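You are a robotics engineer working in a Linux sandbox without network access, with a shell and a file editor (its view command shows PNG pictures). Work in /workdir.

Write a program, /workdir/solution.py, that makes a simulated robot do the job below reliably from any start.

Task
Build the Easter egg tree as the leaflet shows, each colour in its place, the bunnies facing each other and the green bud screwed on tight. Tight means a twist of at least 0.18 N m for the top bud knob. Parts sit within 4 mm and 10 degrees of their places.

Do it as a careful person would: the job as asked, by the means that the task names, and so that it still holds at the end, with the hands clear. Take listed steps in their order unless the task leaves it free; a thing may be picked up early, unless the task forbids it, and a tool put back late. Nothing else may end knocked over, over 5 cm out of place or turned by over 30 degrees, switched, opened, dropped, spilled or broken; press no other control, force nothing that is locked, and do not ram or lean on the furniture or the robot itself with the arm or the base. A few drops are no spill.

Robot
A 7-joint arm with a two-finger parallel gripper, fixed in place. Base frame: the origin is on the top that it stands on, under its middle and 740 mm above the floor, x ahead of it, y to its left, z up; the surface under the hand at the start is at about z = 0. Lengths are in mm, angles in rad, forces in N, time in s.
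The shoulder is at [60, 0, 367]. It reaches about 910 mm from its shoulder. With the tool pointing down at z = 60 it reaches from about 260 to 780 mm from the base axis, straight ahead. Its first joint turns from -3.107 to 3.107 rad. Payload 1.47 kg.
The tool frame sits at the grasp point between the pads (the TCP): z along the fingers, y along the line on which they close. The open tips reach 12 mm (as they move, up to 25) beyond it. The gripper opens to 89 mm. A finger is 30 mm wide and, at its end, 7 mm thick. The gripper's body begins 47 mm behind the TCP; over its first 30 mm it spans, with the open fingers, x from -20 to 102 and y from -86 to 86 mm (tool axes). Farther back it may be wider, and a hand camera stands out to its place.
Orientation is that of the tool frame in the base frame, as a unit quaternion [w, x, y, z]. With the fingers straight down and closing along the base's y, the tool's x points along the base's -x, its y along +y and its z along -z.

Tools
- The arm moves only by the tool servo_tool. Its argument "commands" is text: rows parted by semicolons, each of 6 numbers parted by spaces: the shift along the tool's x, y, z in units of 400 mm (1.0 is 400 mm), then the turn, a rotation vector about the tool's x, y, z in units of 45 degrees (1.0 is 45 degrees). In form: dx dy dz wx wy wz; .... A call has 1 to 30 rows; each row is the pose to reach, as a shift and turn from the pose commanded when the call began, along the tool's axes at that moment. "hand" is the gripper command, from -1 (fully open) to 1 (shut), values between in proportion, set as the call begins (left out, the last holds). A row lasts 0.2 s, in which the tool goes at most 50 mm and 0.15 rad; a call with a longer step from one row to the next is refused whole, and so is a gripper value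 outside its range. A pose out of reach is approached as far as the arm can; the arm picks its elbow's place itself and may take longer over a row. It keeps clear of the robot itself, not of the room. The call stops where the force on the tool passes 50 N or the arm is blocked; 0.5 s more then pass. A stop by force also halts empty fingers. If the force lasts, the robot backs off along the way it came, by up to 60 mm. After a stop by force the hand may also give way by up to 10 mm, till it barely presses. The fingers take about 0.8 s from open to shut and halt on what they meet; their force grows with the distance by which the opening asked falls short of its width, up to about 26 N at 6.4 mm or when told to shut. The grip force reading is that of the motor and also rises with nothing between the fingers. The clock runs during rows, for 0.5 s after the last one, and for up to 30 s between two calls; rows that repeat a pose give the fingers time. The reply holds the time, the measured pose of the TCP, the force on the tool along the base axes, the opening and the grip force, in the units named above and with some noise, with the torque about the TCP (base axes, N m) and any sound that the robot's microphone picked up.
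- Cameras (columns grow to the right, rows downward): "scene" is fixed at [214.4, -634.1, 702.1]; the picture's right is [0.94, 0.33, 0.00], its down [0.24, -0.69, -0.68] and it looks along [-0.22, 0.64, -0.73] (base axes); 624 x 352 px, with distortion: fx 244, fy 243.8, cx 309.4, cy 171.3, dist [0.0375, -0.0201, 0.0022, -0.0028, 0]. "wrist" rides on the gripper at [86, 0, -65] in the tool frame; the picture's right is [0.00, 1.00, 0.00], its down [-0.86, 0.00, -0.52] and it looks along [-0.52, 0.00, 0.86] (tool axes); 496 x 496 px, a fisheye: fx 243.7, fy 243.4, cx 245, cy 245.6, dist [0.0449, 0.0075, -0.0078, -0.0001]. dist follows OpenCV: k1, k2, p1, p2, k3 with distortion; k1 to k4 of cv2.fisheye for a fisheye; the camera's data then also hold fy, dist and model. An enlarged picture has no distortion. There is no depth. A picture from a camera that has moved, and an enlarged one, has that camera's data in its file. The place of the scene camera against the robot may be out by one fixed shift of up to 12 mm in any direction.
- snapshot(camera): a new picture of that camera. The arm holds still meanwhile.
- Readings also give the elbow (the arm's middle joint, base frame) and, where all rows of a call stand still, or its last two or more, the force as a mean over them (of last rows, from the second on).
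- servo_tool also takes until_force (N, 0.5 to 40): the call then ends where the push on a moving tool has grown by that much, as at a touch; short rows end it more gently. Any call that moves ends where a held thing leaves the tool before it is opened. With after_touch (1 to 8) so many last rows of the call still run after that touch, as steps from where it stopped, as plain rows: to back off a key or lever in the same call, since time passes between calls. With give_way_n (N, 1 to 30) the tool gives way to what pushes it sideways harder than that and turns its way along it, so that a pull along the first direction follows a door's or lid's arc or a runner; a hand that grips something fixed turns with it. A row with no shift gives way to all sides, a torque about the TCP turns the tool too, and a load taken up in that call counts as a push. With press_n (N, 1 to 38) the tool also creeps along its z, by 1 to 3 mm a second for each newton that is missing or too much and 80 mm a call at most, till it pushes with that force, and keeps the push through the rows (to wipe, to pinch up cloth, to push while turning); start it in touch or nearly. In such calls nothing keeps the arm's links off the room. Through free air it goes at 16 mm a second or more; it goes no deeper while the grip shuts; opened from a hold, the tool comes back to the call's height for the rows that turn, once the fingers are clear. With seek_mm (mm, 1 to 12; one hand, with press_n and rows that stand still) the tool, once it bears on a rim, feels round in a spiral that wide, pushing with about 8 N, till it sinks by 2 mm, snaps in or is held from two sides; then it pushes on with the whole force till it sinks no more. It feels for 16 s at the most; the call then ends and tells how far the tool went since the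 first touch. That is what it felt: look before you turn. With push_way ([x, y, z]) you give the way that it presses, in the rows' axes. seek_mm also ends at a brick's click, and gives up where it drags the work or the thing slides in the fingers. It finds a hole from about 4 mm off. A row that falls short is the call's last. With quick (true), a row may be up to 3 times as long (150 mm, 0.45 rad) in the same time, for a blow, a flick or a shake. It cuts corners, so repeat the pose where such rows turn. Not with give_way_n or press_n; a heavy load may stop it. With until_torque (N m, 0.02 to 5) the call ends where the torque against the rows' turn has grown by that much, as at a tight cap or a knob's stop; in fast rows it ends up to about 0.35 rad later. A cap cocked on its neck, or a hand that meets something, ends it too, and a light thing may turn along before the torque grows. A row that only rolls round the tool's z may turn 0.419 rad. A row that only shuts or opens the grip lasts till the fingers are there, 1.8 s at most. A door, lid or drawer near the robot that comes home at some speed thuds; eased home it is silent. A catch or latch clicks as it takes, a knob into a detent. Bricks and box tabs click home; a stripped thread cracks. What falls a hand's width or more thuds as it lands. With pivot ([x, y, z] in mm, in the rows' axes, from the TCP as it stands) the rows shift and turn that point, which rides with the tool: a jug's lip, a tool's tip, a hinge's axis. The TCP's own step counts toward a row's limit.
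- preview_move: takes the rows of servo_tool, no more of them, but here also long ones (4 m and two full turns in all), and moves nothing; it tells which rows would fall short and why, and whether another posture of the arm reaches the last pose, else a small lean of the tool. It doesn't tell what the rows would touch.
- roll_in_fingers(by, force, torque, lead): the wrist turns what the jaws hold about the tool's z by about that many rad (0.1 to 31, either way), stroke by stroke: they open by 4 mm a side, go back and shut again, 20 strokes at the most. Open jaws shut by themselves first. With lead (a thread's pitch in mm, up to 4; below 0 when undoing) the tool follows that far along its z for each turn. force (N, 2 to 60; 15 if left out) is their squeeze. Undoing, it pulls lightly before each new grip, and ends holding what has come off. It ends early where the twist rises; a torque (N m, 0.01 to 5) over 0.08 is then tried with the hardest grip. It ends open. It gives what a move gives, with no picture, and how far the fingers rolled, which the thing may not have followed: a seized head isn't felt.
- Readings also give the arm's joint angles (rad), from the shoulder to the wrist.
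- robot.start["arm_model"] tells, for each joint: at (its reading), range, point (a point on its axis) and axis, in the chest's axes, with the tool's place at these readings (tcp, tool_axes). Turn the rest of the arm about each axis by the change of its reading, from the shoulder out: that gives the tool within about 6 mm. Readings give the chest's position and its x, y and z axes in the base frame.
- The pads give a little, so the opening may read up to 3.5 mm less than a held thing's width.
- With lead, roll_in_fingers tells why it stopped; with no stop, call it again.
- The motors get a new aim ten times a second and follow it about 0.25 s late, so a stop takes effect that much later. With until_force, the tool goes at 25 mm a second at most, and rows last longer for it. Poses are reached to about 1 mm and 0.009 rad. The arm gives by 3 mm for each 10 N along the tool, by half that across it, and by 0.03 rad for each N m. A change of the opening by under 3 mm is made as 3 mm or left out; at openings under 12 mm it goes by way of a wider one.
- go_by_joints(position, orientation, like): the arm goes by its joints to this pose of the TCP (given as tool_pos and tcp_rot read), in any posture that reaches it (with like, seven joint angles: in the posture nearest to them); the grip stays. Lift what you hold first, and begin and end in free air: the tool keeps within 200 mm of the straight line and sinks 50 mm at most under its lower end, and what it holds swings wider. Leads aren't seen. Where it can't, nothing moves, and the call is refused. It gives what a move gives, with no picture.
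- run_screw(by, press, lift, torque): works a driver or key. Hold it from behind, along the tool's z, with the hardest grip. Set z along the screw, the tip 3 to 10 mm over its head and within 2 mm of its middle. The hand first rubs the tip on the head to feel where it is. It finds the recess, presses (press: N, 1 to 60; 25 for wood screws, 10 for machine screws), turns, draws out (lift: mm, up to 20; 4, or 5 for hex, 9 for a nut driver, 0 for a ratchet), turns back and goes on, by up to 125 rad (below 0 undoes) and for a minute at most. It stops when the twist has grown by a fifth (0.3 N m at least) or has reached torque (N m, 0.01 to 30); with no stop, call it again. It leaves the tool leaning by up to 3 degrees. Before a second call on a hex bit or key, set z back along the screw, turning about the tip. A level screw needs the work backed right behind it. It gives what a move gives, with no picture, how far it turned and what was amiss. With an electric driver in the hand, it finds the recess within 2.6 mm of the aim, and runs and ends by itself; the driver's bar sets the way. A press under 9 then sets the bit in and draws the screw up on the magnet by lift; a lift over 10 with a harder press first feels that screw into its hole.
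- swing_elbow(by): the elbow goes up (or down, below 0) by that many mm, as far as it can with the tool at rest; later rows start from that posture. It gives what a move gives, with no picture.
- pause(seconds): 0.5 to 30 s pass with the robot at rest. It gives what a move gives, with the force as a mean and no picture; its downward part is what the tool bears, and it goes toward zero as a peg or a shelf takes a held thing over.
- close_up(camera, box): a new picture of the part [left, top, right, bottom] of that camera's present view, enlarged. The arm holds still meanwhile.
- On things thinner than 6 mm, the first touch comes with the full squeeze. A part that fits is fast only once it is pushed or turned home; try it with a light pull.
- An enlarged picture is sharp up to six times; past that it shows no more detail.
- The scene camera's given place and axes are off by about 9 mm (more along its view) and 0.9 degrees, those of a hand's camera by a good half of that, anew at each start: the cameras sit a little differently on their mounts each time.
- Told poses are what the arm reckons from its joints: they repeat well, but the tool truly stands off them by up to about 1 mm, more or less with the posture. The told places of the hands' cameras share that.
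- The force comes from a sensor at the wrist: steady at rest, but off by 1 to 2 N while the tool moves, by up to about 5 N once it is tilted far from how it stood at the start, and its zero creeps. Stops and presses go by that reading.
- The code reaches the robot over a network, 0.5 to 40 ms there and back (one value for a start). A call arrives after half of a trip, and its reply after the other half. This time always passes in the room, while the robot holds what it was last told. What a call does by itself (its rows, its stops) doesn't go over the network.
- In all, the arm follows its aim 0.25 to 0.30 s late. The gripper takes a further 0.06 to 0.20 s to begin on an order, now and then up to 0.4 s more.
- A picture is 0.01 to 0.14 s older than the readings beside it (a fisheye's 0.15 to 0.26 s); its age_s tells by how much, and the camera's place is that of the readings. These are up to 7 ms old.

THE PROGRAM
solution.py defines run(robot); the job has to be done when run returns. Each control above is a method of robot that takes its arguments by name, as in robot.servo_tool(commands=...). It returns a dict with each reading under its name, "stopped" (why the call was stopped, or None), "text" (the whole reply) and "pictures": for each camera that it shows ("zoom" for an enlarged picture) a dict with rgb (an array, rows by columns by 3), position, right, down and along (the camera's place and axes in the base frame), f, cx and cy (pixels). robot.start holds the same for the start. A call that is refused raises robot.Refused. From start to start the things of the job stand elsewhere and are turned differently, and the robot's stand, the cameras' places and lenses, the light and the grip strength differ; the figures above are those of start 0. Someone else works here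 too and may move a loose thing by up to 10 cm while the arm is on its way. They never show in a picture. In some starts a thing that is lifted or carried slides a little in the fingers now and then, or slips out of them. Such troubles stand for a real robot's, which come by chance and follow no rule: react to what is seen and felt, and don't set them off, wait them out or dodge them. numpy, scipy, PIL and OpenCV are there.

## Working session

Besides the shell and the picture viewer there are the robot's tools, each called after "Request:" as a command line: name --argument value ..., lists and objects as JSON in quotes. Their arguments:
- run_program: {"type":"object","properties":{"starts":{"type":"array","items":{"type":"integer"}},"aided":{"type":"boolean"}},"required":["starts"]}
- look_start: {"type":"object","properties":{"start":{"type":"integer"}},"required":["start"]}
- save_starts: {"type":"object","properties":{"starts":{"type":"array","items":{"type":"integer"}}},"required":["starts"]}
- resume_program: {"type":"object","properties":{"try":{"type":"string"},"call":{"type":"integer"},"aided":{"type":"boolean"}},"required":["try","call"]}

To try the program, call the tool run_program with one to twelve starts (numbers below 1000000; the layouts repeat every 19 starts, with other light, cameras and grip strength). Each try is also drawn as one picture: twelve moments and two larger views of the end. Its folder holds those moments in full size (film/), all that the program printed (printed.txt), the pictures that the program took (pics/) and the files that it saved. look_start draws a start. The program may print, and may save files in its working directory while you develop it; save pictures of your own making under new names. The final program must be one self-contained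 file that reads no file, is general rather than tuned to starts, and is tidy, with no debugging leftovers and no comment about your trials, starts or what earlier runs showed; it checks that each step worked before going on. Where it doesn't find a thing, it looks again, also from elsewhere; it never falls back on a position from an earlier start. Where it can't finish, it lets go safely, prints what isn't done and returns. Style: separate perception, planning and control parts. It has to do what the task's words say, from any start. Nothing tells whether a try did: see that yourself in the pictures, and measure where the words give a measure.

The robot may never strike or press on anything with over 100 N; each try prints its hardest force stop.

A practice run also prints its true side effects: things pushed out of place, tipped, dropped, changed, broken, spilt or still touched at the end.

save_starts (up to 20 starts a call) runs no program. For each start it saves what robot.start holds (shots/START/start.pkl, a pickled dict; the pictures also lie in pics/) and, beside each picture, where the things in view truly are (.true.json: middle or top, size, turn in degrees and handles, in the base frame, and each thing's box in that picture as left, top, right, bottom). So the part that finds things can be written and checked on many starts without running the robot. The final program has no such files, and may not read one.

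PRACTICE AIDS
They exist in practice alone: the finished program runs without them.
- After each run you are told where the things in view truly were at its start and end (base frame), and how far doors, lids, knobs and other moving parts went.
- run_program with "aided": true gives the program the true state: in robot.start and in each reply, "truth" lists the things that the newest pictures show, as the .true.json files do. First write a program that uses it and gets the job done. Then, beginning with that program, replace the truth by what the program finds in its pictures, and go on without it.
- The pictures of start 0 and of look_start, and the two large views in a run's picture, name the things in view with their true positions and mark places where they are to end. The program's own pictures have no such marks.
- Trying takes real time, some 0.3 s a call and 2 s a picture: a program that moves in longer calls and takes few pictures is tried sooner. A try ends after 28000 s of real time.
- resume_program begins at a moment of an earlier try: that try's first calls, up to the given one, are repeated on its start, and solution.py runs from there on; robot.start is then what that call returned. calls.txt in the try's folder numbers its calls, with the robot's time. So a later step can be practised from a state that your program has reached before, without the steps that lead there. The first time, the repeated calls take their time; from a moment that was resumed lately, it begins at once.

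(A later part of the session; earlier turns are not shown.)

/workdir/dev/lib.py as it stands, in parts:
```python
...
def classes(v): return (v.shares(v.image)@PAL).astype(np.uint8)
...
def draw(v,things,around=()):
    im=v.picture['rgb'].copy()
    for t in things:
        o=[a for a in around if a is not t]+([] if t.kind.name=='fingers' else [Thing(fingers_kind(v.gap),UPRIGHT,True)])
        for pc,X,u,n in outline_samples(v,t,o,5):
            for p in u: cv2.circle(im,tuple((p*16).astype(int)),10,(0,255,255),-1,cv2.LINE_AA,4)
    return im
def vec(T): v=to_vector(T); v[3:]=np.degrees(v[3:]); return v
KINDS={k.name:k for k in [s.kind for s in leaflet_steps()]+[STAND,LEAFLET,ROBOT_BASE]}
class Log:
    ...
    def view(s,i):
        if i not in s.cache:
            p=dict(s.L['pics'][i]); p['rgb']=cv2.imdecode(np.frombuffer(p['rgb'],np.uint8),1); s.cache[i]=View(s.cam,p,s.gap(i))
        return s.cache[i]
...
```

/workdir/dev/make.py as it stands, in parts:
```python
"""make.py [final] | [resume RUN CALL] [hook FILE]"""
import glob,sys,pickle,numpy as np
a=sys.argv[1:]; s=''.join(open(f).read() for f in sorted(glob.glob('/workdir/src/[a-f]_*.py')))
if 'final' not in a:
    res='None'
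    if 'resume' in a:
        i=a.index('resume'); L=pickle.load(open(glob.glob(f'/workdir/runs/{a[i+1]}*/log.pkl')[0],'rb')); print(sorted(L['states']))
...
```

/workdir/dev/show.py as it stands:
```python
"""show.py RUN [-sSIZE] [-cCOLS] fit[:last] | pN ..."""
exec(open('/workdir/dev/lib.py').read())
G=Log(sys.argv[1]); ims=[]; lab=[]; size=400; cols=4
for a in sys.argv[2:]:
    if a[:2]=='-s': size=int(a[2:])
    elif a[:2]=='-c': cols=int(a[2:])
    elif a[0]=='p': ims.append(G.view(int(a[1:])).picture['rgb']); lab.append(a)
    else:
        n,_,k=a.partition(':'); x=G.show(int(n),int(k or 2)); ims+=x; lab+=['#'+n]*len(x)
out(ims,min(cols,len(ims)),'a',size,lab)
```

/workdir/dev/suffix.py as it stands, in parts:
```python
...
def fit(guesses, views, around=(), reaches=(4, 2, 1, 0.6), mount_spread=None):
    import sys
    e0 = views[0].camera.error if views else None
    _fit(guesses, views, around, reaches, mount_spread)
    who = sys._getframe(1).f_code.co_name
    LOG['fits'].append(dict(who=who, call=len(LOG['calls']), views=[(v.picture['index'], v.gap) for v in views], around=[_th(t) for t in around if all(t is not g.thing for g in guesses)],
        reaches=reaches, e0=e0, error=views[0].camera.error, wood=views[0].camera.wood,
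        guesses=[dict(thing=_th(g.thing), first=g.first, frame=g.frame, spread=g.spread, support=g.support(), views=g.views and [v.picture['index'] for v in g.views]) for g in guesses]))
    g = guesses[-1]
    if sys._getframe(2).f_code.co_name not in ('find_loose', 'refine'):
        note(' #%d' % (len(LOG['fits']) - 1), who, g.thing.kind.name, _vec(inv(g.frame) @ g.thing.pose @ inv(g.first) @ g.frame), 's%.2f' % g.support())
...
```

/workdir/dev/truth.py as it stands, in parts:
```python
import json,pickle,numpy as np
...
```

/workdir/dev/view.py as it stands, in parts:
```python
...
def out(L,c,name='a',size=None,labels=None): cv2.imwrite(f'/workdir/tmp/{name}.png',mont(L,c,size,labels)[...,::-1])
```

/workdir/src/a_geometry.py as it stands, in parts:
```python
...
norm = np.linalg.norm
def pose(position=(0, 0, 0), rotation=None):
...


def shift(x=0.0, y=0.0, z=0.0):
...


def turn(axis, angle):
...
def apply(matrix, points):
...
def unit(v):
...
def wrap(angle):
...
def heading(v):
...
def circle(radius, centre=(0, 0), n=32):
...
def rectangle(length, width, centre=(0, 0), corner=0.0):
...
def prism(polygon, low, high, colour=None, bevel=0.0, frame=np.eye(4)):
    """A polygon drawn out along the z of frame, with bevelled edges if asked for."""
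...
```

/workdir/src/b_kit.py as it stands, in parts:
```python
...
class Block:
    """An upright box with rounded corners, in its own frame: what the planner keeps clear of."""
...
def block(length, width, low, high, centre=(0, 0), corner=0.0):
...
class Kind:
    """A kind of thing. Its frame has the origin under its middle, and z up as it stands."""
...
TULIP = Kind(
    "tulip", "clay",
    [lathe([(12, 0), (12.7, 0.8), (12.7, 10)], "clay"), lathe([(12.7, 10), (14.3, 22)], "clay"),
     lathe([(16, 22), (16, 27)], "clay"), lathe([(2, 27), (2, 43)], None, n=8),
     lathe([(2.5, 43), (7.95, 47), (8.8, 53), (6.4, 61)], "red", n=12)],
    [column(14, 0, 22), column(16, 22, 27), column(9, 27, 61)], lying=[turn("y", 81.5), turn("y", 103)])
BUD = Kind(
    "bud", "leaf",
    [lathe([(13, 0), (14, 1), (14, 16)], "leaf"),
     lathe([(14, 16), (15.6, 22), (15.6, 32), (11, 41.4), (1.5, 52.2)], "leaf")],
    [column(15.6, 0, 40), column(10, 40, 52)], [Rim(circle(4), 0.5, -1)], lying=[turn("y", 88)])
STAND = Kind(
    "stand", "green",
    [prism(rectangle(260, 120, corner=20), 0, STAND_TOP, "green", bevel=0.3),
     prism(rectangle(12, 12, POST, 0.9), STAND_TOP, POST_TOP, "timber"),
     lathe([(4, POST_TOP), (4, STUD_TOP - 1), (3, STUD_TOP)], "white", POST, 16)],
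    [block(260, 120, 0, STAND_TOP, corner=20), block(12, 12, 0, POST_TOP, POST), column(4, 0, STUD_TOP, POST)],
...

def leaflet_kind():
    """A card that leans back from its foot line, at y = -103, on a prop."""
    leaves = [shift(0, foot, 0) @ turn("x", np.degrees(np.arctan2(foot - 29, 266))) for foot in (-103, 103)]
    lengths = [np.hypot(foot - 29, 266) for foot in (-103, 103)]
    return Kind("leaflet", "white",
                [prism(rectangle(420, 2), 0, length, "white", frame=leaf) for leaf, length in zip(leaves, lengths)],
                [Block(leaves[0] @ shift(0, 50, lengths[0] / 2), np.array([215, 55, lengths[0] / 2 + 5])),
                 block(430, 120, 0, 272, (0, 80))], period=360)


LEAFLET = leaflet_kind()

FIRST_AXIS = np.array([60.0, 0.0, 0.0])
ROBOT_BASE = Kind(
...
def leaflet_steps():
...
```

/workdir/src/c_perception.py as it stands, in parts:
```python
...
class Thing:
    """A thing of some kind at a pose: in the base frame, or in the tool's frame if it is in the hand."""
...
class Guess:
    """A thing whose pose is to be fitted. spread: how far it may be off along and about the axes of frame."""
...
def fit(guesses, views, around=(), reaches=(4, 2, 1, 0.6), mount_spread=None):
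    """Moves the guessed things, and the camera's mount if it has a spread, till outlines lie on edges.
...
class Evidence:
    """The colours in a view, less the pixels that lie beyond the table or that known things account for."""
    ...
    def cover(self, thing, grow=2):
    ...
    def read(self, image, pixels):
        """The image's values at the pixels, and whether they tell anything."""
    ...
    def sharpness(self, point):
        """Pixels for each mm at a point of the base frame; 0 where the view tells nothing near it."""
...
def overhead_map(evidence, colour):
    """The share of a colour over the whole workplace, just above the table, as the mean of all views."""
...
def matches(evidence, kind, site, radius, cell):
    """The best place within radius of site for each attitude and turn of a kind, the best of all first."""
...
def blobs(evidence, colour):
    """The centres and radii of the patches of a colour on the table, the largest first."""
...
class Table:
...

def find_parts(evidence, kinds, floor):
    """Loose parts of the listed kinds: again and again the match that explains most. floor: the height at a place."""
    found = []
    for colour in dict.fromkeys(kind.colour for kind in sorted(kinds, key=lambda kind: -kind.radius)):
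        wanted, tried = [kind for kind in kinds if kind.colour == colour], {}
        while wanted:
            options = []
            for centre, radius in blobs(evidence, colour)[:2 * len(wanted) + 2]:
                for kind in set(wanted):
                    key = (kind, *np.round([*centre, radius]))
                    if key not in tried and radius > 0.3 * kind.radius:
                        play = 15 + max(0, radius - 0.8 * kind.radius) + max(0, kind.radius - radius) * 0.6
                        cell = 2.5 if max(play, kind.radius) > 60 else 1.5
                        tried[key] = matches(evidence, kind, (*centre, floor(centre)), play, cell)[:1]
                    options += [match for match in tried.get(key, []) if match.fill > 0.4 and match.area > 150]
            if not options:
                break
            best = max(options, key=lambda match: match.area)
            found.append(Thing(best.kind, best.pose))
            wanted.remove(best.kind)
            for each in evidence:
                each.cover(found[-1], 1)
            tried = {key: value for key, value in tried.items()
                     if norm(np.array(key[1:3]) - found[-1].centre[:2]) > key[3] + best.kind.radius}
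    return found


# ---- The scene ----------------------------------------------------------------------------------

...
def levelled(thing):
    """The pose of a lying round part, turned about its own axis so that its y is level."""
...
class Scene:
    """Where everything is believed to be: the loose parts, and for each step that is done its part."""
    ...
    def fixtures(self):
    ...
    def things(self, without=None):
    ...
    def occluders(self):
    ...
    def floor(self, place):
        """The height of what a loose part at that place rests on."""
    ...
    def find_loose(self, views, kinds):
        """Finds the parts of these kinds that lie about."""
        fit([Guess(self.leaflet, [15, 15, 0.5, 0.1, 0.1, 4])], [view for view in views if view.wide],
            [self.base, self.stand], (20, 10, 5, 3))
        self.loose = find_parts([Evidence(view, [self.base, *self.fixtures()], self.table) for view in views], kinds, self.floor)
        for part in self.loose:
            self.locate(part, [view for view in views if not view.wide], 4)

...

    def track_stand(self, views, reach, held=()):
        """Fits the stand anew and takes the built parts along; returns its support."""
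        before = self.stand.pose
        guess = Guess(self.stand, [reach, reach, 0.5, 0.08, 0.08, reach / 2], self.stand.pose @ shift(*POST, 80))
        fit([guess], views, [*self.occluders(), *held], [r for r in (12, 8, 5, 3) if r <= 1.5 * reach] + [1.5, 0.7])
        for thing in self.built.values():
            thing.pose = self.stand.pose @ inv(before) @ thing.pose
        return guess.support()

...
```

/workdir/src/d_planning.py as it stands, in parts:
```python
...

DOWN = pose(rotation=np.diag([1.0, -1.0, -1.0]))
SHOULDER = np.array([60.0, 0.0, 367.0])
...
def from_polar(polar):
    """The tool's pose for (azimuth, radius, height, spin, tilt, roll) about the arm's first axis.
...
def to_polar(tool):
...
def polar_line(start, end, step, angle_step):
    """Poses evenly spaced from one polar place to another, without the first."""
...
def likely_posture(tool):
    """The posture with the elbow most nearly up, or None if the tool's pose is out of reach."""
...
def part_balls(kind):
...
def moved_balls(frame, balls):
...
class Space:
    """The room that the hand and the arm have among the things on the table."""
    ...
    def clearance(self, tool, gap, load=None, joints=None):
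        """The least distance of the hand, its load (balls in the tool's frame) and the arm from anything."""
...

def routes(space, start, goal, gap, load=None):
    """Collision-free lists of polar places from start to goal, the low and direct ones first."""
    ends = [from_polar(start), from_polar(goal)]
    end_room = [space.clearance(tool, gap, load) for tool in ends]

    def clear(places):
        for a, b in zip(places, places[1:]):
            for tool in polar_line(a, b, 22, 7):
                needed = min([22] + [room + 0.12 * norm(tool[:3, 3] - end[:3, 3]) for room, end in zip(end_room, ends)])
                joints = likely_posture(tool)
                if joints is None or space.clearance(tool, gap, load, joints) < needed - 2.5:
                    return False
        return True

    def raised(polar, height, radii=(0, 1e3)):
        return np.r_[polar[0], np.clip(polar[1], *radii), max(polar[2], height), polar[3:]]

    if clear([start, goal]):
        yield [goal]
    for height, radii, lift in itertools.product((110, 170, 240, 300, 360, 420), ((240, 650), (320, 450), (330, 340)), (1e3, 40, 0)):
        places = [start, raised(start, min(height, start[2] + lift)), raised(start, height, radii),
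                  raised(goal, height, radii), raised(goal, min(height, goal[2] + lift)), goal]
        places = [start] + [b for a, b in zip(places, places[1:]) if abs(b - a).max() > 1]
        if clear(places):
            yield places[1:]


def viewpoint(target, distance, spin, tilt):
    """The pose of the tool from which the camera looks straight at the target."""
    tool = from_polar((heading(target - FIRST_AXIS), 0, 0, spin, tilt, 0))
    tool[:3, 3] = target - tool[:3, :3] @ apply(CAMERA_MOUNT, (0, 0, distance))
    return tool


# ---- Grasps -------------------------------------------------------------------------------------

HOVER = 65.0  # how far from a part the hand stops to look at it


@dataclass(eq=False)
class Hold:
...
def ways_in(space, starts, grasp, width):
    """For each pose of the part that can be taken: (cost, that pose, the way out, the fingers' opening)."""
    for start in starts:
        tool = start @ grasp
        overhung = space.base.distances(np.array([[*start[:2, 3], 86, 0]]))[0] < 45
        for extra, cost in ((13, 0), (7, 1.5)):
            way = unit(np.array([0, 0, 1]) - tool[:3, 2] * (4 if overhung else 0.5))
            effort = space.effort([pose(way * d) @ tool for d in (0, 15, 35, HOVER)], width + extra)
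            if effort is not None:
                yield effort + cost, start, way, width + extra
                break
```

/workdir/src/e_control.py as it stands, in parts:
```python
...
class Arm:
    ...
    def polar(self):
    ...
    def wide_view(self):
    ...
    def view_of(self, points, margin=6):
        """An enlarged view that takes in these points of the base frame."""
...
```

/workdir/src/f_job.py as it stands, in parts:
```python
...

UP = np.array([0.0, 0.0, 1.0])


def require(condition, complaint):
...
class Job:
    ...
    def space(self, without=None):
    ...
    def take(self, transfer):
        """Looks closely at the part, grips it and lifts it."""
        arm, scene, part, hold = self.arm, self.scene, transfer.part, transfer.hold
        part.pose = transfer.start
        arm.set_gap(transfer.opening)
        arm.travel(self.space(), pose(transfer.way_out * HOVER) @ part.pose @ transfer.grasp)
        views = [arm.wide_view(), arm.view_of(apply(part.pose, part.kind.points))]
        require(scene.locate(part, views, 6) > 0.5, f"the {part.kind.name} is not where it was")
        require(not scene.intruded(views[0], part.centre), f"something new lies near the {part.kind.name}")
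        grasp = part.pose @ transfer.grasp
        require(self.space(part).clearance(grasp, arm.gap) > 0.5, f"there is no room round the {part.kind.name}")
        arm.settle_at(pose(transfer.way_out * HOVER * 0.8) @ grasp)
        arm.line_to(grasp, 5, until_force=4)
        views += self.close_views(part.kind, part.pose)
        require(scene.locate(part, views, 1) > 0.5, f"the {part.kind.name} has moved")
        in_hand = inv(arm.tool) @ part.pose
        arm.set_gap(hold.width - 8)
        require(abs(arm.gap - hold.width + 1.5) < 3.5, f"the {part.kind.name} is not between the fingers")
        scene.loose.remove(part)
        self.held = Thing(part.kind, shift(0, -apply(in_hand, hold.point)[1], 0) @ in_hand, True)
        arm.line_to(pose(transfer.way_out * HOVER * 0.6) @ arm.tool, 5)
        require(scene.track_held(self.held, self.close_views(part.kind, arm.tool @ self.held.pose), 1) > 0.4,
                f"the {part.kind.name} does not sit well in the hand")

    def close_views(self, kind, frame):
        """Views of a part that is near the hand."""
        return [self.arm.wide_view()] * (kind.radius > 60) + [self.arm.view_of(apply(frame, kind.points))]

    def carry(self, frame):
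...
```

View /workdir/tmp/a.png

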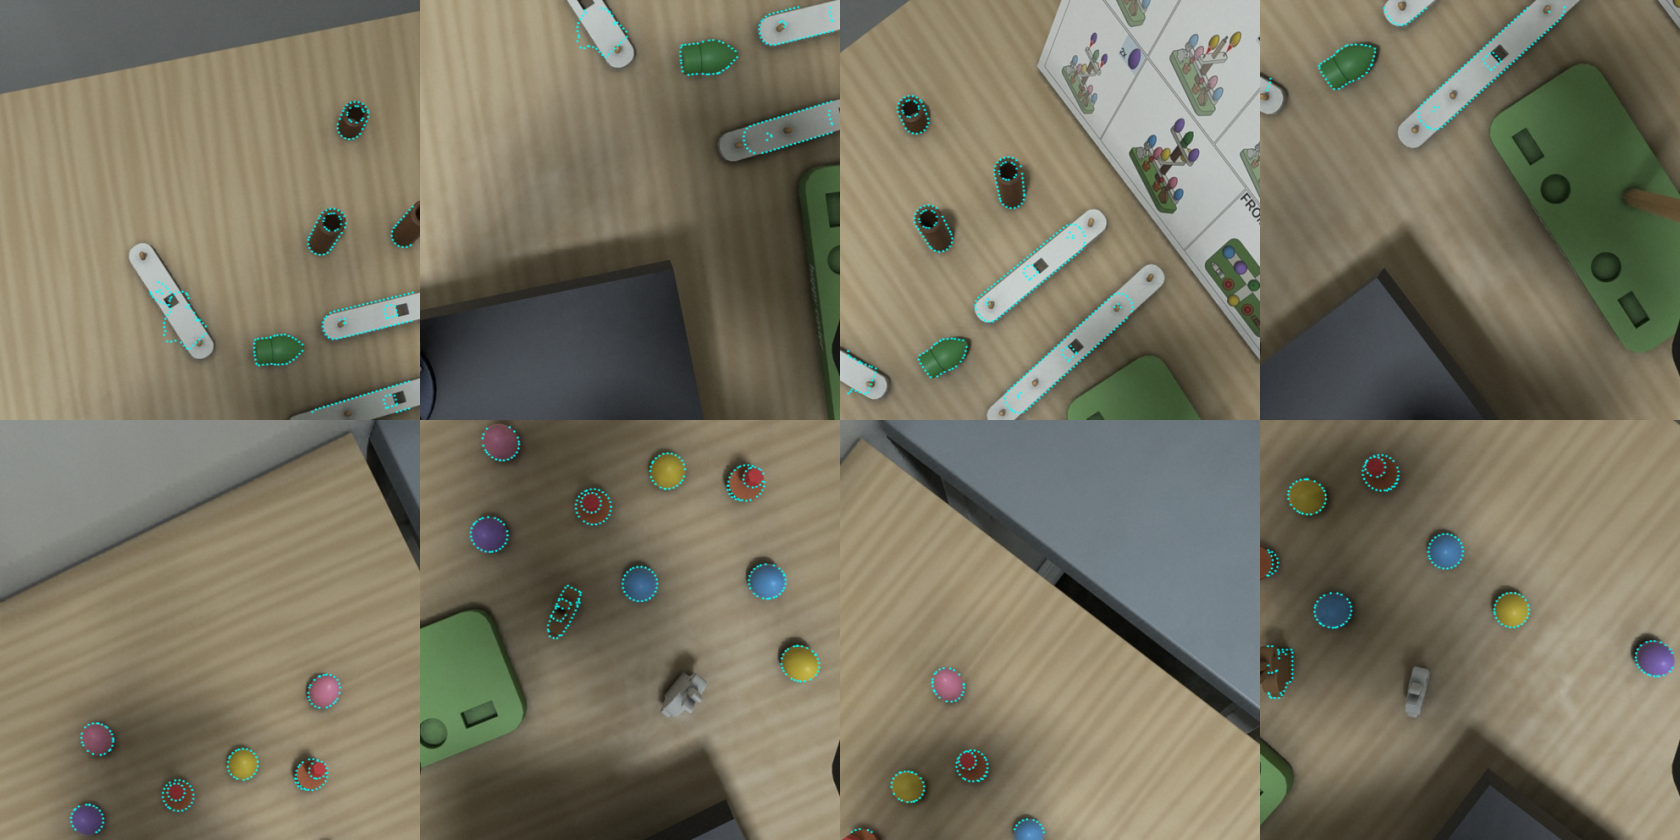

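```bash
cd /workdir && cat > dev/t_find.py <<'E'
exec(open('/workdir/dev/lib.py').read())
def scene_of(G):
    st=G.L['states'][min(G.L['states'])]; s=Scene(); s.table=Table(*st['table']); s.leaflet=Thing(LEAFLET,st['leaflet']); s.stand=Thing(STAND,st['stand']); G.cam.error=st['error']; return s
def survey_of(G): return [G.view(i) for i,_ in G.fits[0]['views']]
E
python3 - <<'E'
exec(open('/workdir/dev/t_find.py').read())
G=Log('014'); s=scene_of(G); V=survey_of(G)
print([(t[0],t[1][:2,3].round()) for t in G.L['states'][71]['loose'][:4]])
E=[Evidence(v,[s.base,*s.fixtures()],s.table) for v in V]
m=overhead_map(E,'white'); print([(np.round(c),round(r)) for c,r in blobs(E,'white')])
ims=[cv2.cvtColor((m*255).clip(0,255).astype(np.uint8),cv2.COLOR_GRAY2RGB)[::-1]]
for i in (6,7,8): ims.append((classes(V[i])*(0.4+0.6*E[i].telling[...,None])).astype(np.uint8))
out(ims,4,'a',420)
E
```

```text
[('long branch', array([611., 174.])), ('medium branch', array([322., 306.])), ('short branch', array([341., 401.])), ('white bunny', array([130., 413.]))]
[(array([580., 190.]), 94), (array([332., 304.]), 125), (array([352., 400.]), 88), (array([108., 458.]), 72), (array([638., 256.]), 31), (array([ 216., -132.]), 24), (array([  -4., -108.]), 24), (array([-102., -170.]), 10)]
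```

View /workdir/tmp/a.png

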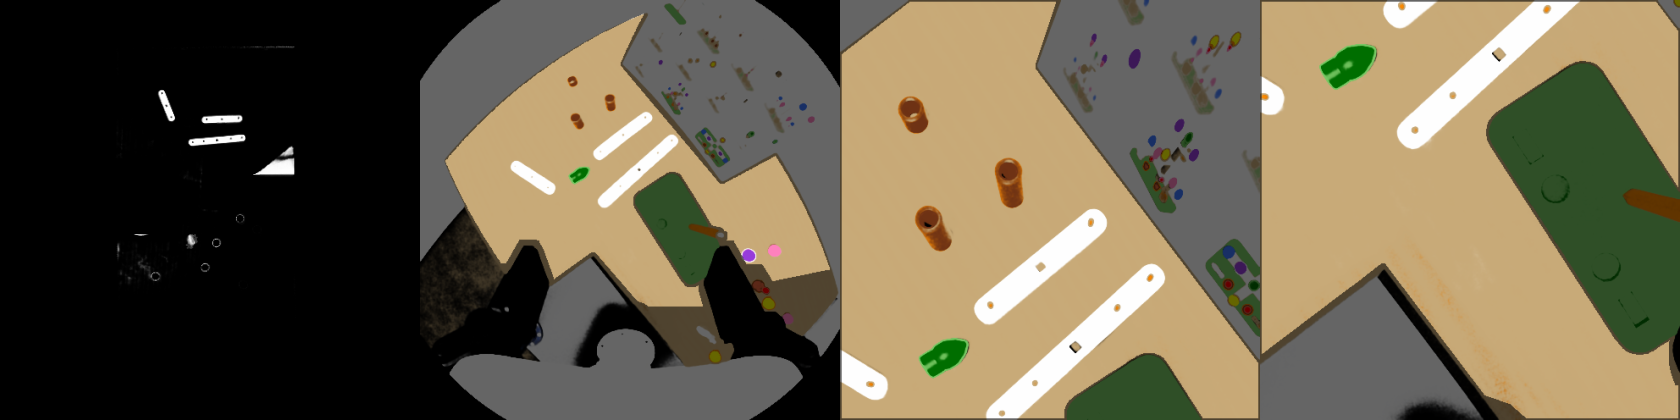

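```bash
cd /workdir && python3 - <<'E'
exec(open('/workdir/dev/t_find.py').read())
G=Log('014'); s=scene_of(G); print(vec(s.leaflet.pose))
out([draw(G.view(i),[s.leaflet]) for i in (13,14,30,38)],4,'a',420)
E
```

```text
[590.65 370.95   0.7   -0.11   0.05 -89.97]
```

View /workdir/tmp/a.png

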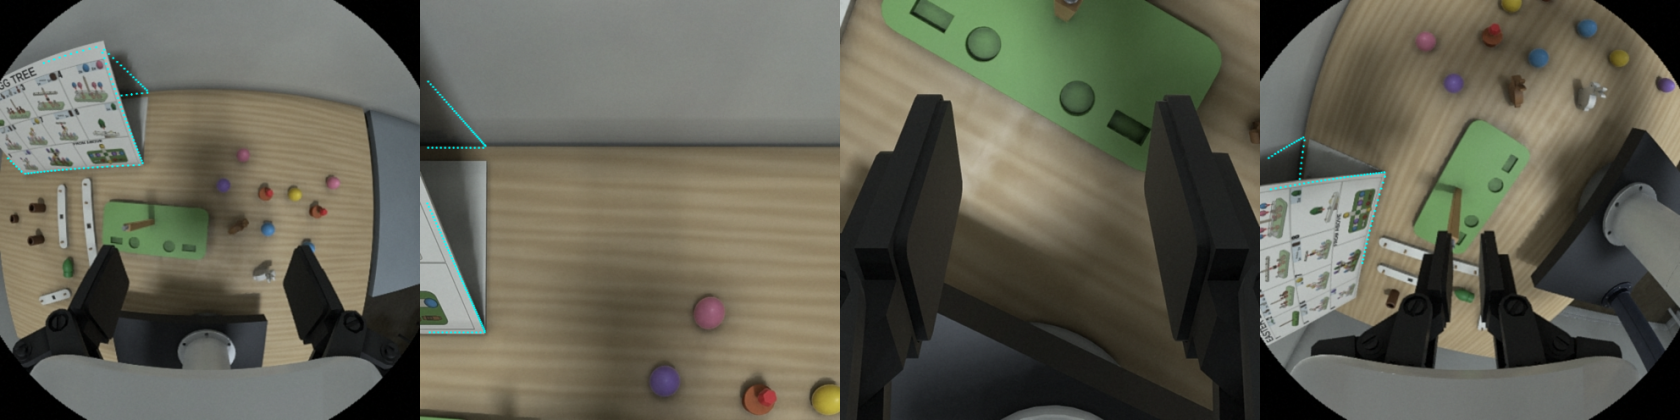

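```bash
cd /workdir && python3 - <<'E'
p='src/b_kit.py'; s=open(p).read()
i=s.index("def leaflet_kind():"); j=s.index("FIRST_AXIS =")
s=s[:i]+'''LEAFLET_FACE = shift(0, -103, 0) @ turn("x", -26.4)
LEAFLET = Kind(
    "leaflet", "white",
    [prism(rectangle(420, 2), 0, 297, "white", frame=LEAFLET_FACE), prism(rectangle(420, 190, (0, -8)), 0, 2, "white")],
    [Block(LEAFLET_FACE @ shift(0, 50, 148), np.array([215, 55, 154])), block(430, 120, 0, 272, (0, 80))], period=360)

'''+s[j:]
open(p,'w').write(s)
p='src/c_perception.py'; s=open(p).read()
i=s.index("def find_parts("); j=s.index("# ---- The scene ---")
s=s[:i]+'''def find_parts(evidence, kinds, floor, confirm):
    """Loose parts of the listed kinds: again and again the match that explains most, if the edges bear it out.

    floor gives the height of the ground at a place; confirm fits a thing to the edges and returns its support.
    """
    found = []
    for colour in dict.fromkeys(kind.colour for kind in sorted(kinds, key=lambda kind: -kind.radius)):
        wanted, tried = [kind for kind in kinds if kind.colour == colour], {}
        while wanted:
            options = []
            for (centre, radius), kind in itertools.product(blobs(evidence, colour), dict.fromkeys(wanted)):
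                key = (kind, *np.round([*centre, radius]))
                if key not in tried and radius > 0.25 * kind.radius:
                    play = min(100, 15 + max(0, radius - 0.8 * kind.radius) + max(0, kind.radius - radius) * 0.6)
                    cell = 2.5 if max(play, kind.radius) > 60 else 1.5
                    tried[key] = [match for match in matches(evidence, kind, (*centre, floor(centre)), play, cell)
                                  if match.fill > 0.35 and match.area > 150]
                options += [key] if tried.get(key) else []
            if not options:
                break
            key = max(options, key=lambda key: tried[key][0].area)
            rivals = [(match.area, Thing(match.kind, match.pose)) for match in tried[key]
                      if match.area > 0.7 * tried[key][0].area]
            rivals = [(confirm(thing), area, thing) for area, thing in rivals]
            support, _, thing = max(rivals, key=lambda rival: rival[0] * rival[1])
            tried[key] = []
            if support > 0.5:
                found.append(thing)
                wanted.remove(thing.kind)
                for each in evidence:
                    each.cover(thing, 1)
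                tried = {key: value for key, value in tried.items()
                         if norm(np.array(key[1:3]) - thing.centre[:2]) > key[3] + thing.kind.radius}
    return found


'''+s[j:]
i=s.index("        self.loose = find_parts("); j=s.index("    def track_stand(")
s=s[:i]+'''        evidence = [Evidence(view, [self.base, *self.fixtures()], self.table) for view in views]

        def confirm(part):
            sharpest = sorted(evidence, key=lambda each: -each.sharpness(part.centre))[:5]
            return self.locate(part, [each.view for each in sharpest], 4).support()

        self.loose = []
        self.loose = find_parts(evidence, kinds, self.floor, confirm)

    def locate(self, part, views, reach):
        """Fits a loose part that is at most about reach off."""
        lean, spin = (0.2, 5 if part.kind.period else 0.01) if part.upright else (3, 5)
        guess = Guess(part, [reach, reach, 1 if part.upright else 1.5, lean, lean, spin])
        fit([guess], views, self.occluders(), [r for r in (6, 4, 2) if r <= reach] + [1.2, 0.7])
        part.pose = levelled(part)
        return guess

'''+s[j:]
open(p,'w').write(s)
p='src/f_job.py'; s=open(p).read()
s=s.replace("scene.locate(part, views, 6) > 0.5","scene.locate(part, views, 6).support() > 0.5").replace("scene.locate(part, views, 1) > 0.5","scene.locate(part, views, 1).support(views[-1:]) > 0.5")
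s=s.replace('''        return [self.arm.wide_view()] * (kind.radius > 60) + [self.arm.view_of(apply(frame, kind.points))]
''','''        return ([self.arm.wide_view()] if kind.radius > 60 else []) + [self.arm.view_of(apply(frame, kind.points))]
''')
open(p,'w').write(s)
E
sed -i "s/not in ('find_loose', 'refine')/not in ('find_loose', 'confirm')/" dev/suffix.py
cat >> dev/t_find.py <<'E'
from truth import things as truth
def check(r,verbose=False):
    G=Log(r); s=scene_of(G); V=survey_of(G); t0=time.time(); sup={}
    loc=s.locate
    def spy(p,v,x):
        g=loc(p,v,x); sup[p]=g.support()
        if verbose: print('   ',p.kind.name,p.upright,p.centre,round(heading(p.pose[:2,0])),round(sup[p],2))
        return g
    s.locate=spy; s.find_loose(V,[x.kind for x in leaflet_steps()]); T=truth(int(glob.glob(f'/workdir/runs/{r}*')[0].split('start')[1])%19); o=[]
    for p in s.loose:
        t=min(T,key=lambda t:norm(np.array(t['centre'][:2])-p.centre[:2])); d=p.centre[:2]-t['centre'][:2]
        dy=(heading(p.pose[:2,0])-t['yaw']+90)%p.kind.period-90 if p.kind.period and norm(d)<20 else 0
        if 2<norm(d)<20 or abs(dy)>3 or sup[p]<.8 or p.upright==(p.kind is BUD): o.append('%s%s %.0f,%.0f y%.0f s%.2f'%(p.kind.name,'' if p.upright else '(L)',*d,dy,sup[p]))
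    print(r,len(s.loose),'%.0fs'%(time.time()-t0),'; '.join(o)); return G,s,V
if __name__=='__main__' and len(sys.argv)>1:
    for r in sys.argv[1:]: check(r)
E
python3 - <<'E'
exec(open('/workdir/dev/t_find.py').read())
G,s,V=check('014',True)
E
```

```text
    long branch True [331.97 307.12   9.85] 5 0.95
    medium branch True [354.7  400.54  10.  ] 3 0.68
    short branch True [110.34 461.22   7.14] 112 0.9
    white bunny True [ 220.49 -134.03   37.25] -64 0.55
    long sleeve True [377.9  484.01  24.96] 0 0.9
    long sleeve False [383.37 495.22  12.52] 60 0.46
    long sleeve False [383.11 494.21  13.74] 55 0.4
    long sleeve True [285.14 493.84  24.96] 0 0.94
    brown bunny True [335.59 -69.73  37.04] -53 0.67
    brown bunny True [339.03 -70.9   35.12] 129 0.39
    short sleeve True [342.98 613.88  11.18] 0 0.86
    short sleeve False [342.27 611.75  12.36] -30 0.67
    short sleeve False [342.22 612.54  13.02] -23 0.66
    tulip True [ 369.47 -273.02   30.35] 0 0.96
    tulip True [ 411.38 -136.81   30.75] 0 0.92
    bud False [214.7  383.07  16.27] 175 0.97
    bud False [206.54 384.61  16.4 ] 173 0.42
    pink egg True [ 444.31 -326.86   20.02] 0 0.8
    pink egg False [ 450.49 -329.78   14.94] 154 0.55
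    pink egg False [ 440.66 -322.81   14.99] 132 0.61
    pink egg True [504.52 -85.4   21.57] 0 0.93
    pink egg False [511.14 -87.54  15.74] 163 0.72
    pink egg False [504.92 -84.92  16.17] 160 0.55
    blue egg True [ 328.52 -144.15   21.23] 0 1.0
    blue egg False [ 323.96 -148.44   16.16] -137 0.55
    blue egg False [ 333.06 -139.51   16.23] -134 0.56
    blue egg True [ 278.47 -252.08   21.02] 0 0.99
    blue egg False [ 272.77 -254.75   15.86] -156 0.57
    blue egg False [ 284.07 -248.99   15.8 ] -150 0.54
    yellow egg True [ 412.02 -213.68   21.45] 0 1.0
    yellow egg False [ 414.39 -212.05   16.61] 38 0.46
    yellow egg False [ 406.48 -216.15   15.57] -159 0.65
    yellow egg True [ 196.   -246.09   21.22] 0 0.99
    yellow egg False [ 201.15 -242.08   16.33] 36 0.59
    yellow egg False [ 192.15 -249.88   15.24] 47 0.5
    purple egg True [  61.43 -291.53   20.88] 0 0.98
    purple egg False [  55.04 -293.58   15.9 ] -163 0.52
    purple egg False [  61.24 -291.36   16.77] 18 0.4
    purple egg True [431.9  -37.83  20.81] 0 1.0
    purple egg False [438.04 -36.54  15.73] -169 0.61
    purple egg False [425.21 -37.5   15.53] 179 0.58
014 19 17s medium branch -0,1 y1 s0.68; white bunny -1,-0 y1 s0.55; brown bunny 7,74 y0 s0.67; pink egg -1,0 y0 s0.80
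```

```bash
cd /workdir && python3 dev/make.py
```

```text
(no output)
```

Request:
run_program --starts '[0]'

```text
start 0: the program ran to its end; ended at 94 s after 86 calls; force stops 0; side effects: et pot0 is still touched; picture: runs/015_start0/film.png
truly, at the start (base frame, mm): tree stand middle [327.0, 129.0, 97.0], turned -94.0 degrees; short trunk sleeve middle [343.0, 615.0, 11.0], turned 166.0 degrees; long branch middle [332.0, 307.0, 12.0], turned 5.0 degrees; painted egg middle [445.0, -327.0, 21.0], turned 27.0 degrees; painted egg middle [506.0, -86.0, 21.0], turned -3.0 degrees; painted egg middle [329.0, -144.0, 21.0], turned -179.0 degrees; painted egg middle [279.0, -253.0, 21.0], turned 52.0 degrees; long trunk sleeve middle [286.0, 494.0, 25.0], turned -123.0 degrees; medium branch middle [355.0, 400.0, 12.0], turned -178.0 degrees; painted egg middle [197.0, -247.0, 21.0], turned -25.0 degrees; painted egg middle [413.0, -214.0, 21.0], turned 49.0 degrees; long trunk sleeve middle [378.0, 484.0, 25.0], turned 126.0 degrees; short branch middle [110.0, 460.0, 12.0], turned 112.0 degrees; painted egg middle [432.0, -38.0, 21.0], turned 165.0 degrees; painted egg middle [62.0, -292.0, 21.0], turned 115.0 degrees; wooden bunny middle [221.0, -134.0, 38.0], turned -65.0 degrees
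truly, at the end (base frame, mm): tree stand middle [327.0, 129.0, 97.0], turned -94.0 degrees; short trunk sleeve middle [343.0, 615.0, 11.0], turned 166.0 degrees; long branch middle [332.0, 307.0, 12.0], turned 5.0 degrees; painted egg middle [445.0, -327.0, 21.0], turned 27.0 degrees; painted egg middle [506.0, -86.0, 21.0], turned -3.0 degrees; painted egg middle [329.0, -144.0, 21.0], turned -179.0 degrees; painted egg middle [279.0, -253.0, 21.0], turned 52.0 degrees; long trunk sleeve middle [286.0, 494.0, 25.0], turned -123.0 degrees; medium branch middle [355.0, 400.0, 12.0], turned -178.0 degrees; painted egg middle [197.0, -247.0, 21.0], turned -25.0 degrees; painted egg middle [413.0, -214.0, 21.0], turned 49.0 degrees; long trunk sleeve middle [378.0, 484.0, 25.0], turned 126.0 degrees; painted egg middle [432.0, -38.0, 21.0], turned 165.0 degrees; painted egg middle [62.0, -292.0, 21.0], turned 115.0 degrees; wooden bunny middle [221.0, -134.0, 38.0], turned -65.0 degrees; potted wooden tulip middle [369.0, -272.0, 69.0], turned 79.0 degrees
[86] EXC there is no free route
86 calls 47 pics 76s (robot 50s) ['[86] TROUBLE in build there is no free route']
```

```bash
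cd /workdir && cat runs/015_start0/notes.txt | cut -c1-200
```

```text
[38]  #0 find_fixtures stand [-0.7 -3.2  0.2  0.   0.   0.6] s0.59
[38]  #1 find_fixtures stand [-0.7 -3.   0.2 -0.   0.   0.6] s0.95
[71]  #2 calibrate stand [-0.7  0.2  1.3 -0.   0.1  0.1] s0.93
[71]  #3 find_loose leaflet [-4.5 -4.1  0.1  0.   0.1  0.1] s0.68
[71] mount [ 0.5  3.7  5.7  0.2  0.1 -0.1] found 19 ['bud']
[73] plan tulip  c4.6 hold (0, 0, 24.5) [-41 409  41  -4  12] [ 37 290  52 -11  12]
[79]  #45 locate tulip [ 1.   0.  -0.5  0.1  0.3  0. ] s0.76
[83]  #46 locate tulip [-0.1 -0.1 -0.   0.   0.1 -0. ] s0.74
[86]  #47 track_held tulip [-0.6  0.1  0.9 -0.4 -0.8 -0. ] s0.65
[86] taken gap 31.9
[86] TROUBLE in build there is no free route
[86] EXC there is no free route
```

```bash
cd /workdir && python3 dev/show.py 015 45 46:1 47:1 && python3 - <<'E'
exec(open('/workdir/dev/lib.py').read())
G=Log('015')
for n,k,r,t in G.calls[-9:]: print(n,r.get('tool_pos'),r.get('finger_gap'),r.get('contact_force'),r.get('stopped'))
E
```

```text
snapshot None None None None
close_up None None None None
servo_tool [365.6, -268.6, 92.7] 45.1 [-0.5, -0.5, 0.3] None
servo_tool [365.8, -268.6, 91.6] 45.1 [-0.4, -0.4, 0.3] None
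servo_tool [367.1, -271.6, 40.0] 45.1 [0.1, -0.5, 0.5] None
close_up None None None None
servo_tool [367.1, -271.6, 40.1] 31.9 [-0.1, -0.5, 0.7] None
servo_tool [365.8, -269.5, 78.7] 31.9 [-0.1, -0.2, 0.5] None
close_up None None None None
```

View /workdir/tmp/a.png

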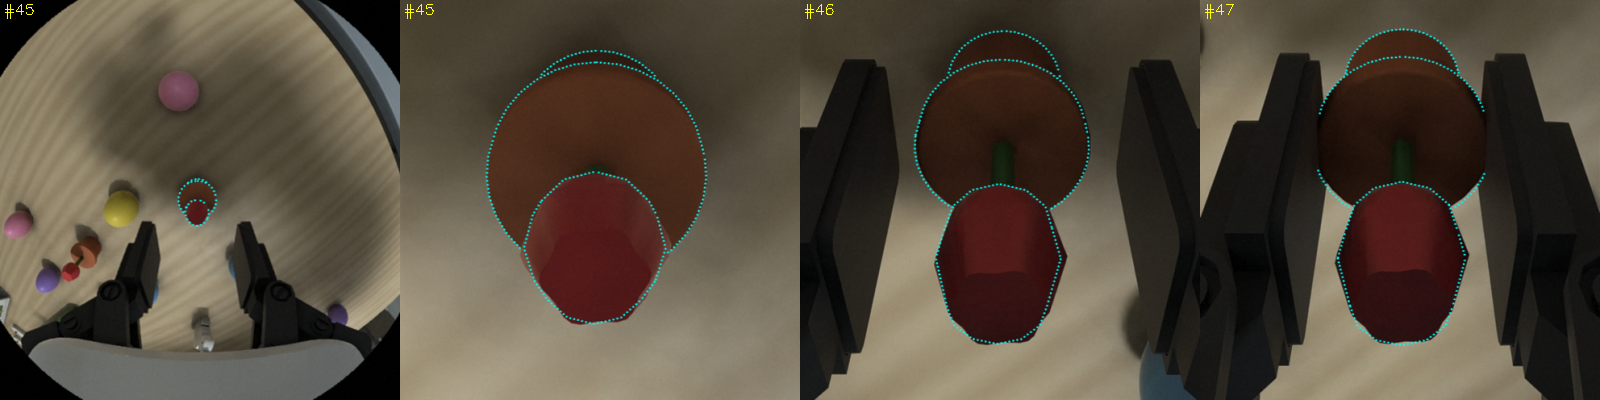

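```bash
cd /workdir && cat >> dev/lib.py <<'E'
def scene_at(G,call=None):
    st=G.L['states'][call or max(G.L['states'])]; s=Scene(); s.table=Table(*st['table']); s.leaflet=Thing(LEAFLET,st['leaflet']); s.stand=Thing(STAND,st['stand']); G.cam.error=st['error']
    s.steps=leaflet_steps(); s.loose=[Thing(KINDS[n],p) for n,p,_ in st['loose']]; s.built={s.steps[i]:Thing(s.steps[i].kind,p) for i,p in st['built'].items()}; return s
E
python3 - <<'E'
exec(open('/workdir/dev/lib.py').read())
G=Log('015'); s=scene_at(G); held=G.thing(G.fits[47]['guesses'][0]['thing']); tool=G.view(46).tool
sp=Space(s.things(),s.table); load=moved_balls(held.pose,part_balls(TULIP))
a=to_polar(tool); b=np.array([37,290,92,-11,12,0.])
print(a,vec(s.table.frame),s.table.half)
for p in (a,b,a+[0,0,200,0,0,0],b+[0,0,200,0,0,0]):
    T=from_polar(p); j=likely_posture(T); print(sp.clearance(T,32),sp.clearance(T,32,load),j, j is not None and sp.clearance(T,32,load,j))
t0=time.time(); print(next(routes(sp,a,b,32,load),None),time.time()-t0)
for T in polar_line(a+[0,0,200,0,0,0],b+[0,0,200,0,0,0],40,10):
    j=likely_posture(T); print(to_polar(T), j is not None and round(sp.clearance(T,32,load,j)),end='; ')
E
```

```text
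[-41.34 407.29  78.6   -3.81  11.82  -0.03] [286.34 121.32   0.     0.     0.    90.5 ] [613.97 409.4 ]
38.971021735918896 38.971021735918896 [-0.67  0.33 -0.05  2.63 -0.03 -0.02  0.1 ] 38.971021735918896
10.399789281268161 10.399789281268161 [ 0.92  0.07 -0.09  3.01  0.48 -0.15 -0.1 ] 10.399789281268161
55.0 55.0 [-0.68 -0.28 -0.03  2.54 -0.04  0.68  0.1 ] 55.0
55.0 55.0 [ 0.61 -0.8   0.07  2.86  0.01  0.88  0.2 ] 55.0
None 1.718398094177246
[-35.74 398.92 279.55  -4.32  11.83  -0.02] 55; [-30.14 390.54 280.51  -4.84  11.84  -0.02] 55; [-24.55 382.16 281.47  -5.35  11.86  -0.02] 55; [-18.95 373.78 282.43  -5.86  11.87  -0.02] 55; [-13.36 365.4  283.38  -6.38  11.88  -0.02] 55; [ -7.76 357.03 284.34  -6.89  11.9   -0.01] 55; [ -2.17 348.65 285.3   -7.4   11.91  -0.01] 55; [  3.43 340.27 286.26  -7.92  11.92  -0.01] 55; [  9.02 331.89 287.21  -8.43  11.93  -0.01] 55; [ 14.62 323.51 288.17  -8.95  11.95  -0.01] 55; [ 20.21 315.13 289.13  -9.46  11.96  -0.01] 55; [ 25.81 306.76 290.09  -9.97  11.97  -0.  ] 55; [ 31.4  298.38 291.04 -10.49  11.99  -0.  ] 55; [ 37. 290. 292. -11.  12.   0.] 55; 
```

```bash
cd /workdir && python3 - <<'E'
p='src/d_planning.py'; s=open(p).read()
i=s.index("def routes("); j=s.index("def viewpoint(")
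s=s[:i]+'''def routes(space, start, goal, gap, load=None):
    """Collision-free lists of polar places from start to goal, the low and direct ones first."""
    ends = [from_polar(start), from_polar(goal)]
    end_room = [min(space.clearance(tool, gap, load) - 1.5, 5) for tool in ends]

    @functools.cache
    def leg_is_clear(a, b):
        for tool in polar_line(np.array(a), np.array(b), 18, 5):
            needed = min([20] + [room + 0.15 * norm(tool[:2, 3] - end[:2, 3]) for room, end in zip(end_room, ends)])
            joints = likely_posture(tool)
            if joints is None or space.clearance(tool, gap, load, joints) < needed:
                return False
        return True

    def clear(places):
        return all(leg_is_clear(tuple(a), tuple(b)) for a, b in itertools.pairwise(places))

    def raised(polar, height, radii=(0, 1e3)):
        return np.r_[polar[0], np.clip(polar[1], *radii), max(polar[2], height), polar[3:]]

    def climb(end, height, radii):
        """A free way from one end up to the crossing, if need be with a first step aside."""
        tool = from_polar(end)
        for way in [0 * UP, -70 * tool[:3, 2], *np.c_[circle(60, n=8), np.full(8, 10)]]:
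            via = to_polar(pose(way) @ tool)
            via[3] = end[3] + wrap(via[3] - end[3])
            for lift in (1e3, 40):
                places = [end, via, raised(via, min(height, via[2] + lift)), raised(via, height, radii)]
                if clear(places):
                    return places
        return None

    if clear([start, goal]):
        yield [goal]
    for height, radii in itertools.product((110, 170, 240, 300, 360, 420), ((240, 650), (320, 450), (330, 340))):
        if clear([raised(start, height, radii), raised(goal, height, radii)]):
            up, down = climb(start, height, radii), climb(goal, height, radii)
            if up and down and clear([up[-1], down[-1]]):
                yield [b for a, b in itertools.pairwise(up + down[::-1]) if abs(b - a).max() > 0.01]


'''+s[j:]
s=s.replace('''DOWN = pose(rotation''','''UP = np.array([0.0, 0.0, 1.0])
DOWN = pose(rotation''',1).replace("unit(np.array([0, 0, 1]) - tool","unit(UP - tool")
open(p,'w').write(s)
p='src/f_job.py'; s=open(p).read()
s=s.replace("UP = np.array([0.0, 0.0, 1.0])\n\n","")
open(p,'w').write(s)
E
python3 - <<'E'
exec(open('/workdir/dev/lib.py').read())
G=Log('015'); s=scene_at(G); held=G.thing(G.fits[47]['guesses'][0]['thing']); tool=G.view(46).tool
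sp=Space(s.things(),s.table); load=moved_balls(held.pose,part_balls(TULIP))
a=to_polar(tool); b=np.array([37,290,92,-11,12,0.])
t0=time.time(); print(np.array(next(routes(sp,a,b,32,load),None)),time.time()-t0)
E
python3 dev/make.py resume 015 71; tail -18 runs/015_start0/calls.txt | head -5
```

```text
[[-41.34 407.29 300.    -3.81  11.82  -0.03]
 [ 37.   290.   300.   -11.    12.     0.  ]
 [ 37.   290.    92.   -11.    12.     0.  ]] 0.23183894157409668
[71, 86]
69 56.0 s snapshot
70 56.0 s close_up
71 56.1 s close_up
72 74.6 s preview_move
73 74.7 s preview_move
```

Request:
resume_program --try "015_start0" --call 71

```text
start 0: the program ran to its end; ended at 96 s after 28 calls; force stops 0; side effects: et pot0 is still touched; picture: runs/016_start0/film.png
truly, at the start (base frame, mm): tree stand middle [327.0, 129.0, 97.0], turned -94.0 degrees; short trunk sleeve middle [343.0, 615.0, 11.0], turned 166.0 degrees; long branch middle [332.0, 307.0, 12.0], turned 5.0 degrees; painted egg middle [445.0, -327.0, 21.0], turned 27.0 degrees; painted egg middle [506.0, -86.0, 21.0], turned -3.0 degrees; painted egg middle [329.0, -144.0, 21.0], turned -179.0 degrees; painted egg middle [279.0, -253.0, 21.0], turned 52.0 degrees; long trunk sleeve middle [286.0, 494.0, 25.0], turned -123.0 degrees; medium branch middle [355.0, 400.0, 12.0], turned -178.0 degrees; painted egg middle [197.0, -247.0, 21.0], turned -25.0 degrees; painted egg middle [413.0, -214.0, 21.0], turned 49.0 degrees; long trunk sleeve middle [378.0, 484.0, 25.0], turned 126.0 degrees; short branch middle [110.0, 460.0, 12.0], turned 112.0 degrees; painted egg middle [432.0, -38.0, 21.0], turned 165.0 degrees; painted egg middle [62.0, -292.0, 21.0], turned 115.0 degrees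; wooden bunny middle [221.0, -134.0, 38.0], turned -65.0 degrees
truly, at the end (base frame, mm): tree stand middle [327.0, 129.0, 97.0], turned -94.0 degrees; long branch middle [332.0, 307.0, 12.0], turned 5.0 degrees; painted egg middle [445.0, -327.0, 21.0], turned 27.0 degrees; painted egg middle [506.0, -86.0, 21.0], turned -3.0 degrees; painted egg middle [329.0, -144.0, 21.0], turned -179.0 degrees; painted egg middle [279.0, -253.0, 21.0], turned 52.0 degrees; medium branch middle [355.0, 400.0, 12.0], turned -178.0 degrees; painted egg middle [197.0, -247.0, 21.0], turned -25.0 degrees; painted egg middle [413.0, -214.0, 21.0], turned 49.0 degrees; long trunk sleeve middle [378.0, 484.0, 25.0], turned 126.0 degrees; short branch middle [110.0, 460.0, 12.0], turned 112.0 degrees; painted egg middle [432.0, -38.0, 21.0], turned 165.0 degrees; painted egg middle [62.0, -292.0, 21.0], turned 115.0 degrees; wooden bunny middle [221.0, -134.0, 38.0], turned -65.0 degrees; potted wooden tulip middle [295.0, 174.0, 48.0], turned 151.0 degrees; wooden bunny middle [336.0, -70.0, 38.0], turned -52.0 degrees
[28] EXC the tulip did not go home
28 calls 9 pics 22s (robot 18s) ['[28] TROUBLE in build the tulip did not go home']
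```

```bash
cd /workdir && cat runs/016_start0/notes.txt | cut -c1-200
```

```text
[3] plan tulip  c4.6 hold (0, 0, 24.5) [-41 409  41  -4  12] [ 37 290  52 -11  12]
[9]  #0 locate tulip [ 0.7 -0.1 -0.3  0.1  0.3  0. ] s0.79
[13]  #1 locate tulip [ 0.1 -0.   0.   0.1  0.1 -0. ] s0.78
[16]  #2 track_held tulip [-0.5  0.1  0.9 -0.1 -0.6 -0. ] s0.65
[16] taken gap 31.9
[21]  #3 track_held tulip [-0.5 -0.1  0.2  0.1 -0.2  0. ] s0.71
[21]  #4 track_stand stand [-0.   0.2  0.3  0.  -0.   0. ] s0.99
[25]  #5 track_held tulip [-0.  -0.1 -0.1 -0.1  0.2 -0. ] s0.74
[25]  #6 track_stand stand [-0.2  0.   0.3  0.  -0.  -0. ] s0.97
[28] feel True [291.6 172.8  57.5] [0.2 0.1 0. ]
[28] TROUBLE in build the tulip did not go home
[28] EXC the tulip did not go home
```

```bash
cd /workdir && python3 dev/show.py 016 3:1 4:1 5:1 6:1 && python3 - <<'E'
exec(open('/workdir/dev/lib.py').read())
G=Log('016')
for n,k,r,t in G.calls[-4:]: print(n,r.get('tool_pos'),r.get('finger_gap'),r.get('contact_force'),r.get('stopped'))
print(G.calls[-1][2]['text']); print(vec(G.L['states'][28]['stand']), G.L['states'][28]['offset'])
E
```

```text
close_up None None None None
servo_tool [291.7, 172.9, 63.8] 31.9 [0.0, -0.3, 0.5] None
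servo_tool [291.8, 171.6, 64.7] 31.9 [0.0, -0.3, 0.2] None
servo_tool [291.8, 172.1, 57.2] 31.9 [0.2, 0.1, 0.0] stopped in row 8: the force on the tool changed by as much as was asked; the commanded pose now lies on the row's line, as far along as the tool got
clock: 95.7
tool_pos: [291.8, 172.1, 57.2]
tcp_rot: [-0.02, 0.968, 0.225, 0.108]
contact_force: [0.2, 0.1, 0.0]
ft_torque: [0.04, -0.02, 0.02]
finger_gap: 31.9
grip_force: 24.9
joint angles: [0.412, 0.305, 0.045, 2.639, -2.344, 0.033, 2.337]
elbow: [186.0, 56.9, 631.1]
joints allow a turn about the tool's z of: [1.571, -6.283]
chest position: [0.1, -0.0, 366.9]
chest axes: [[1.0, 0.0, 0.0], [0.0, 1.0, 0.0], [0.0, 0.0, 1.0]]
stopped in row 8: the force on the tool changed by as much as was asked; the commanded pose now lies on the row's line, as far along as the tool got
[326.66 129.28   2.02  -0.12  -0.05 -94.28] [-0.19  0.65  0.28]
```

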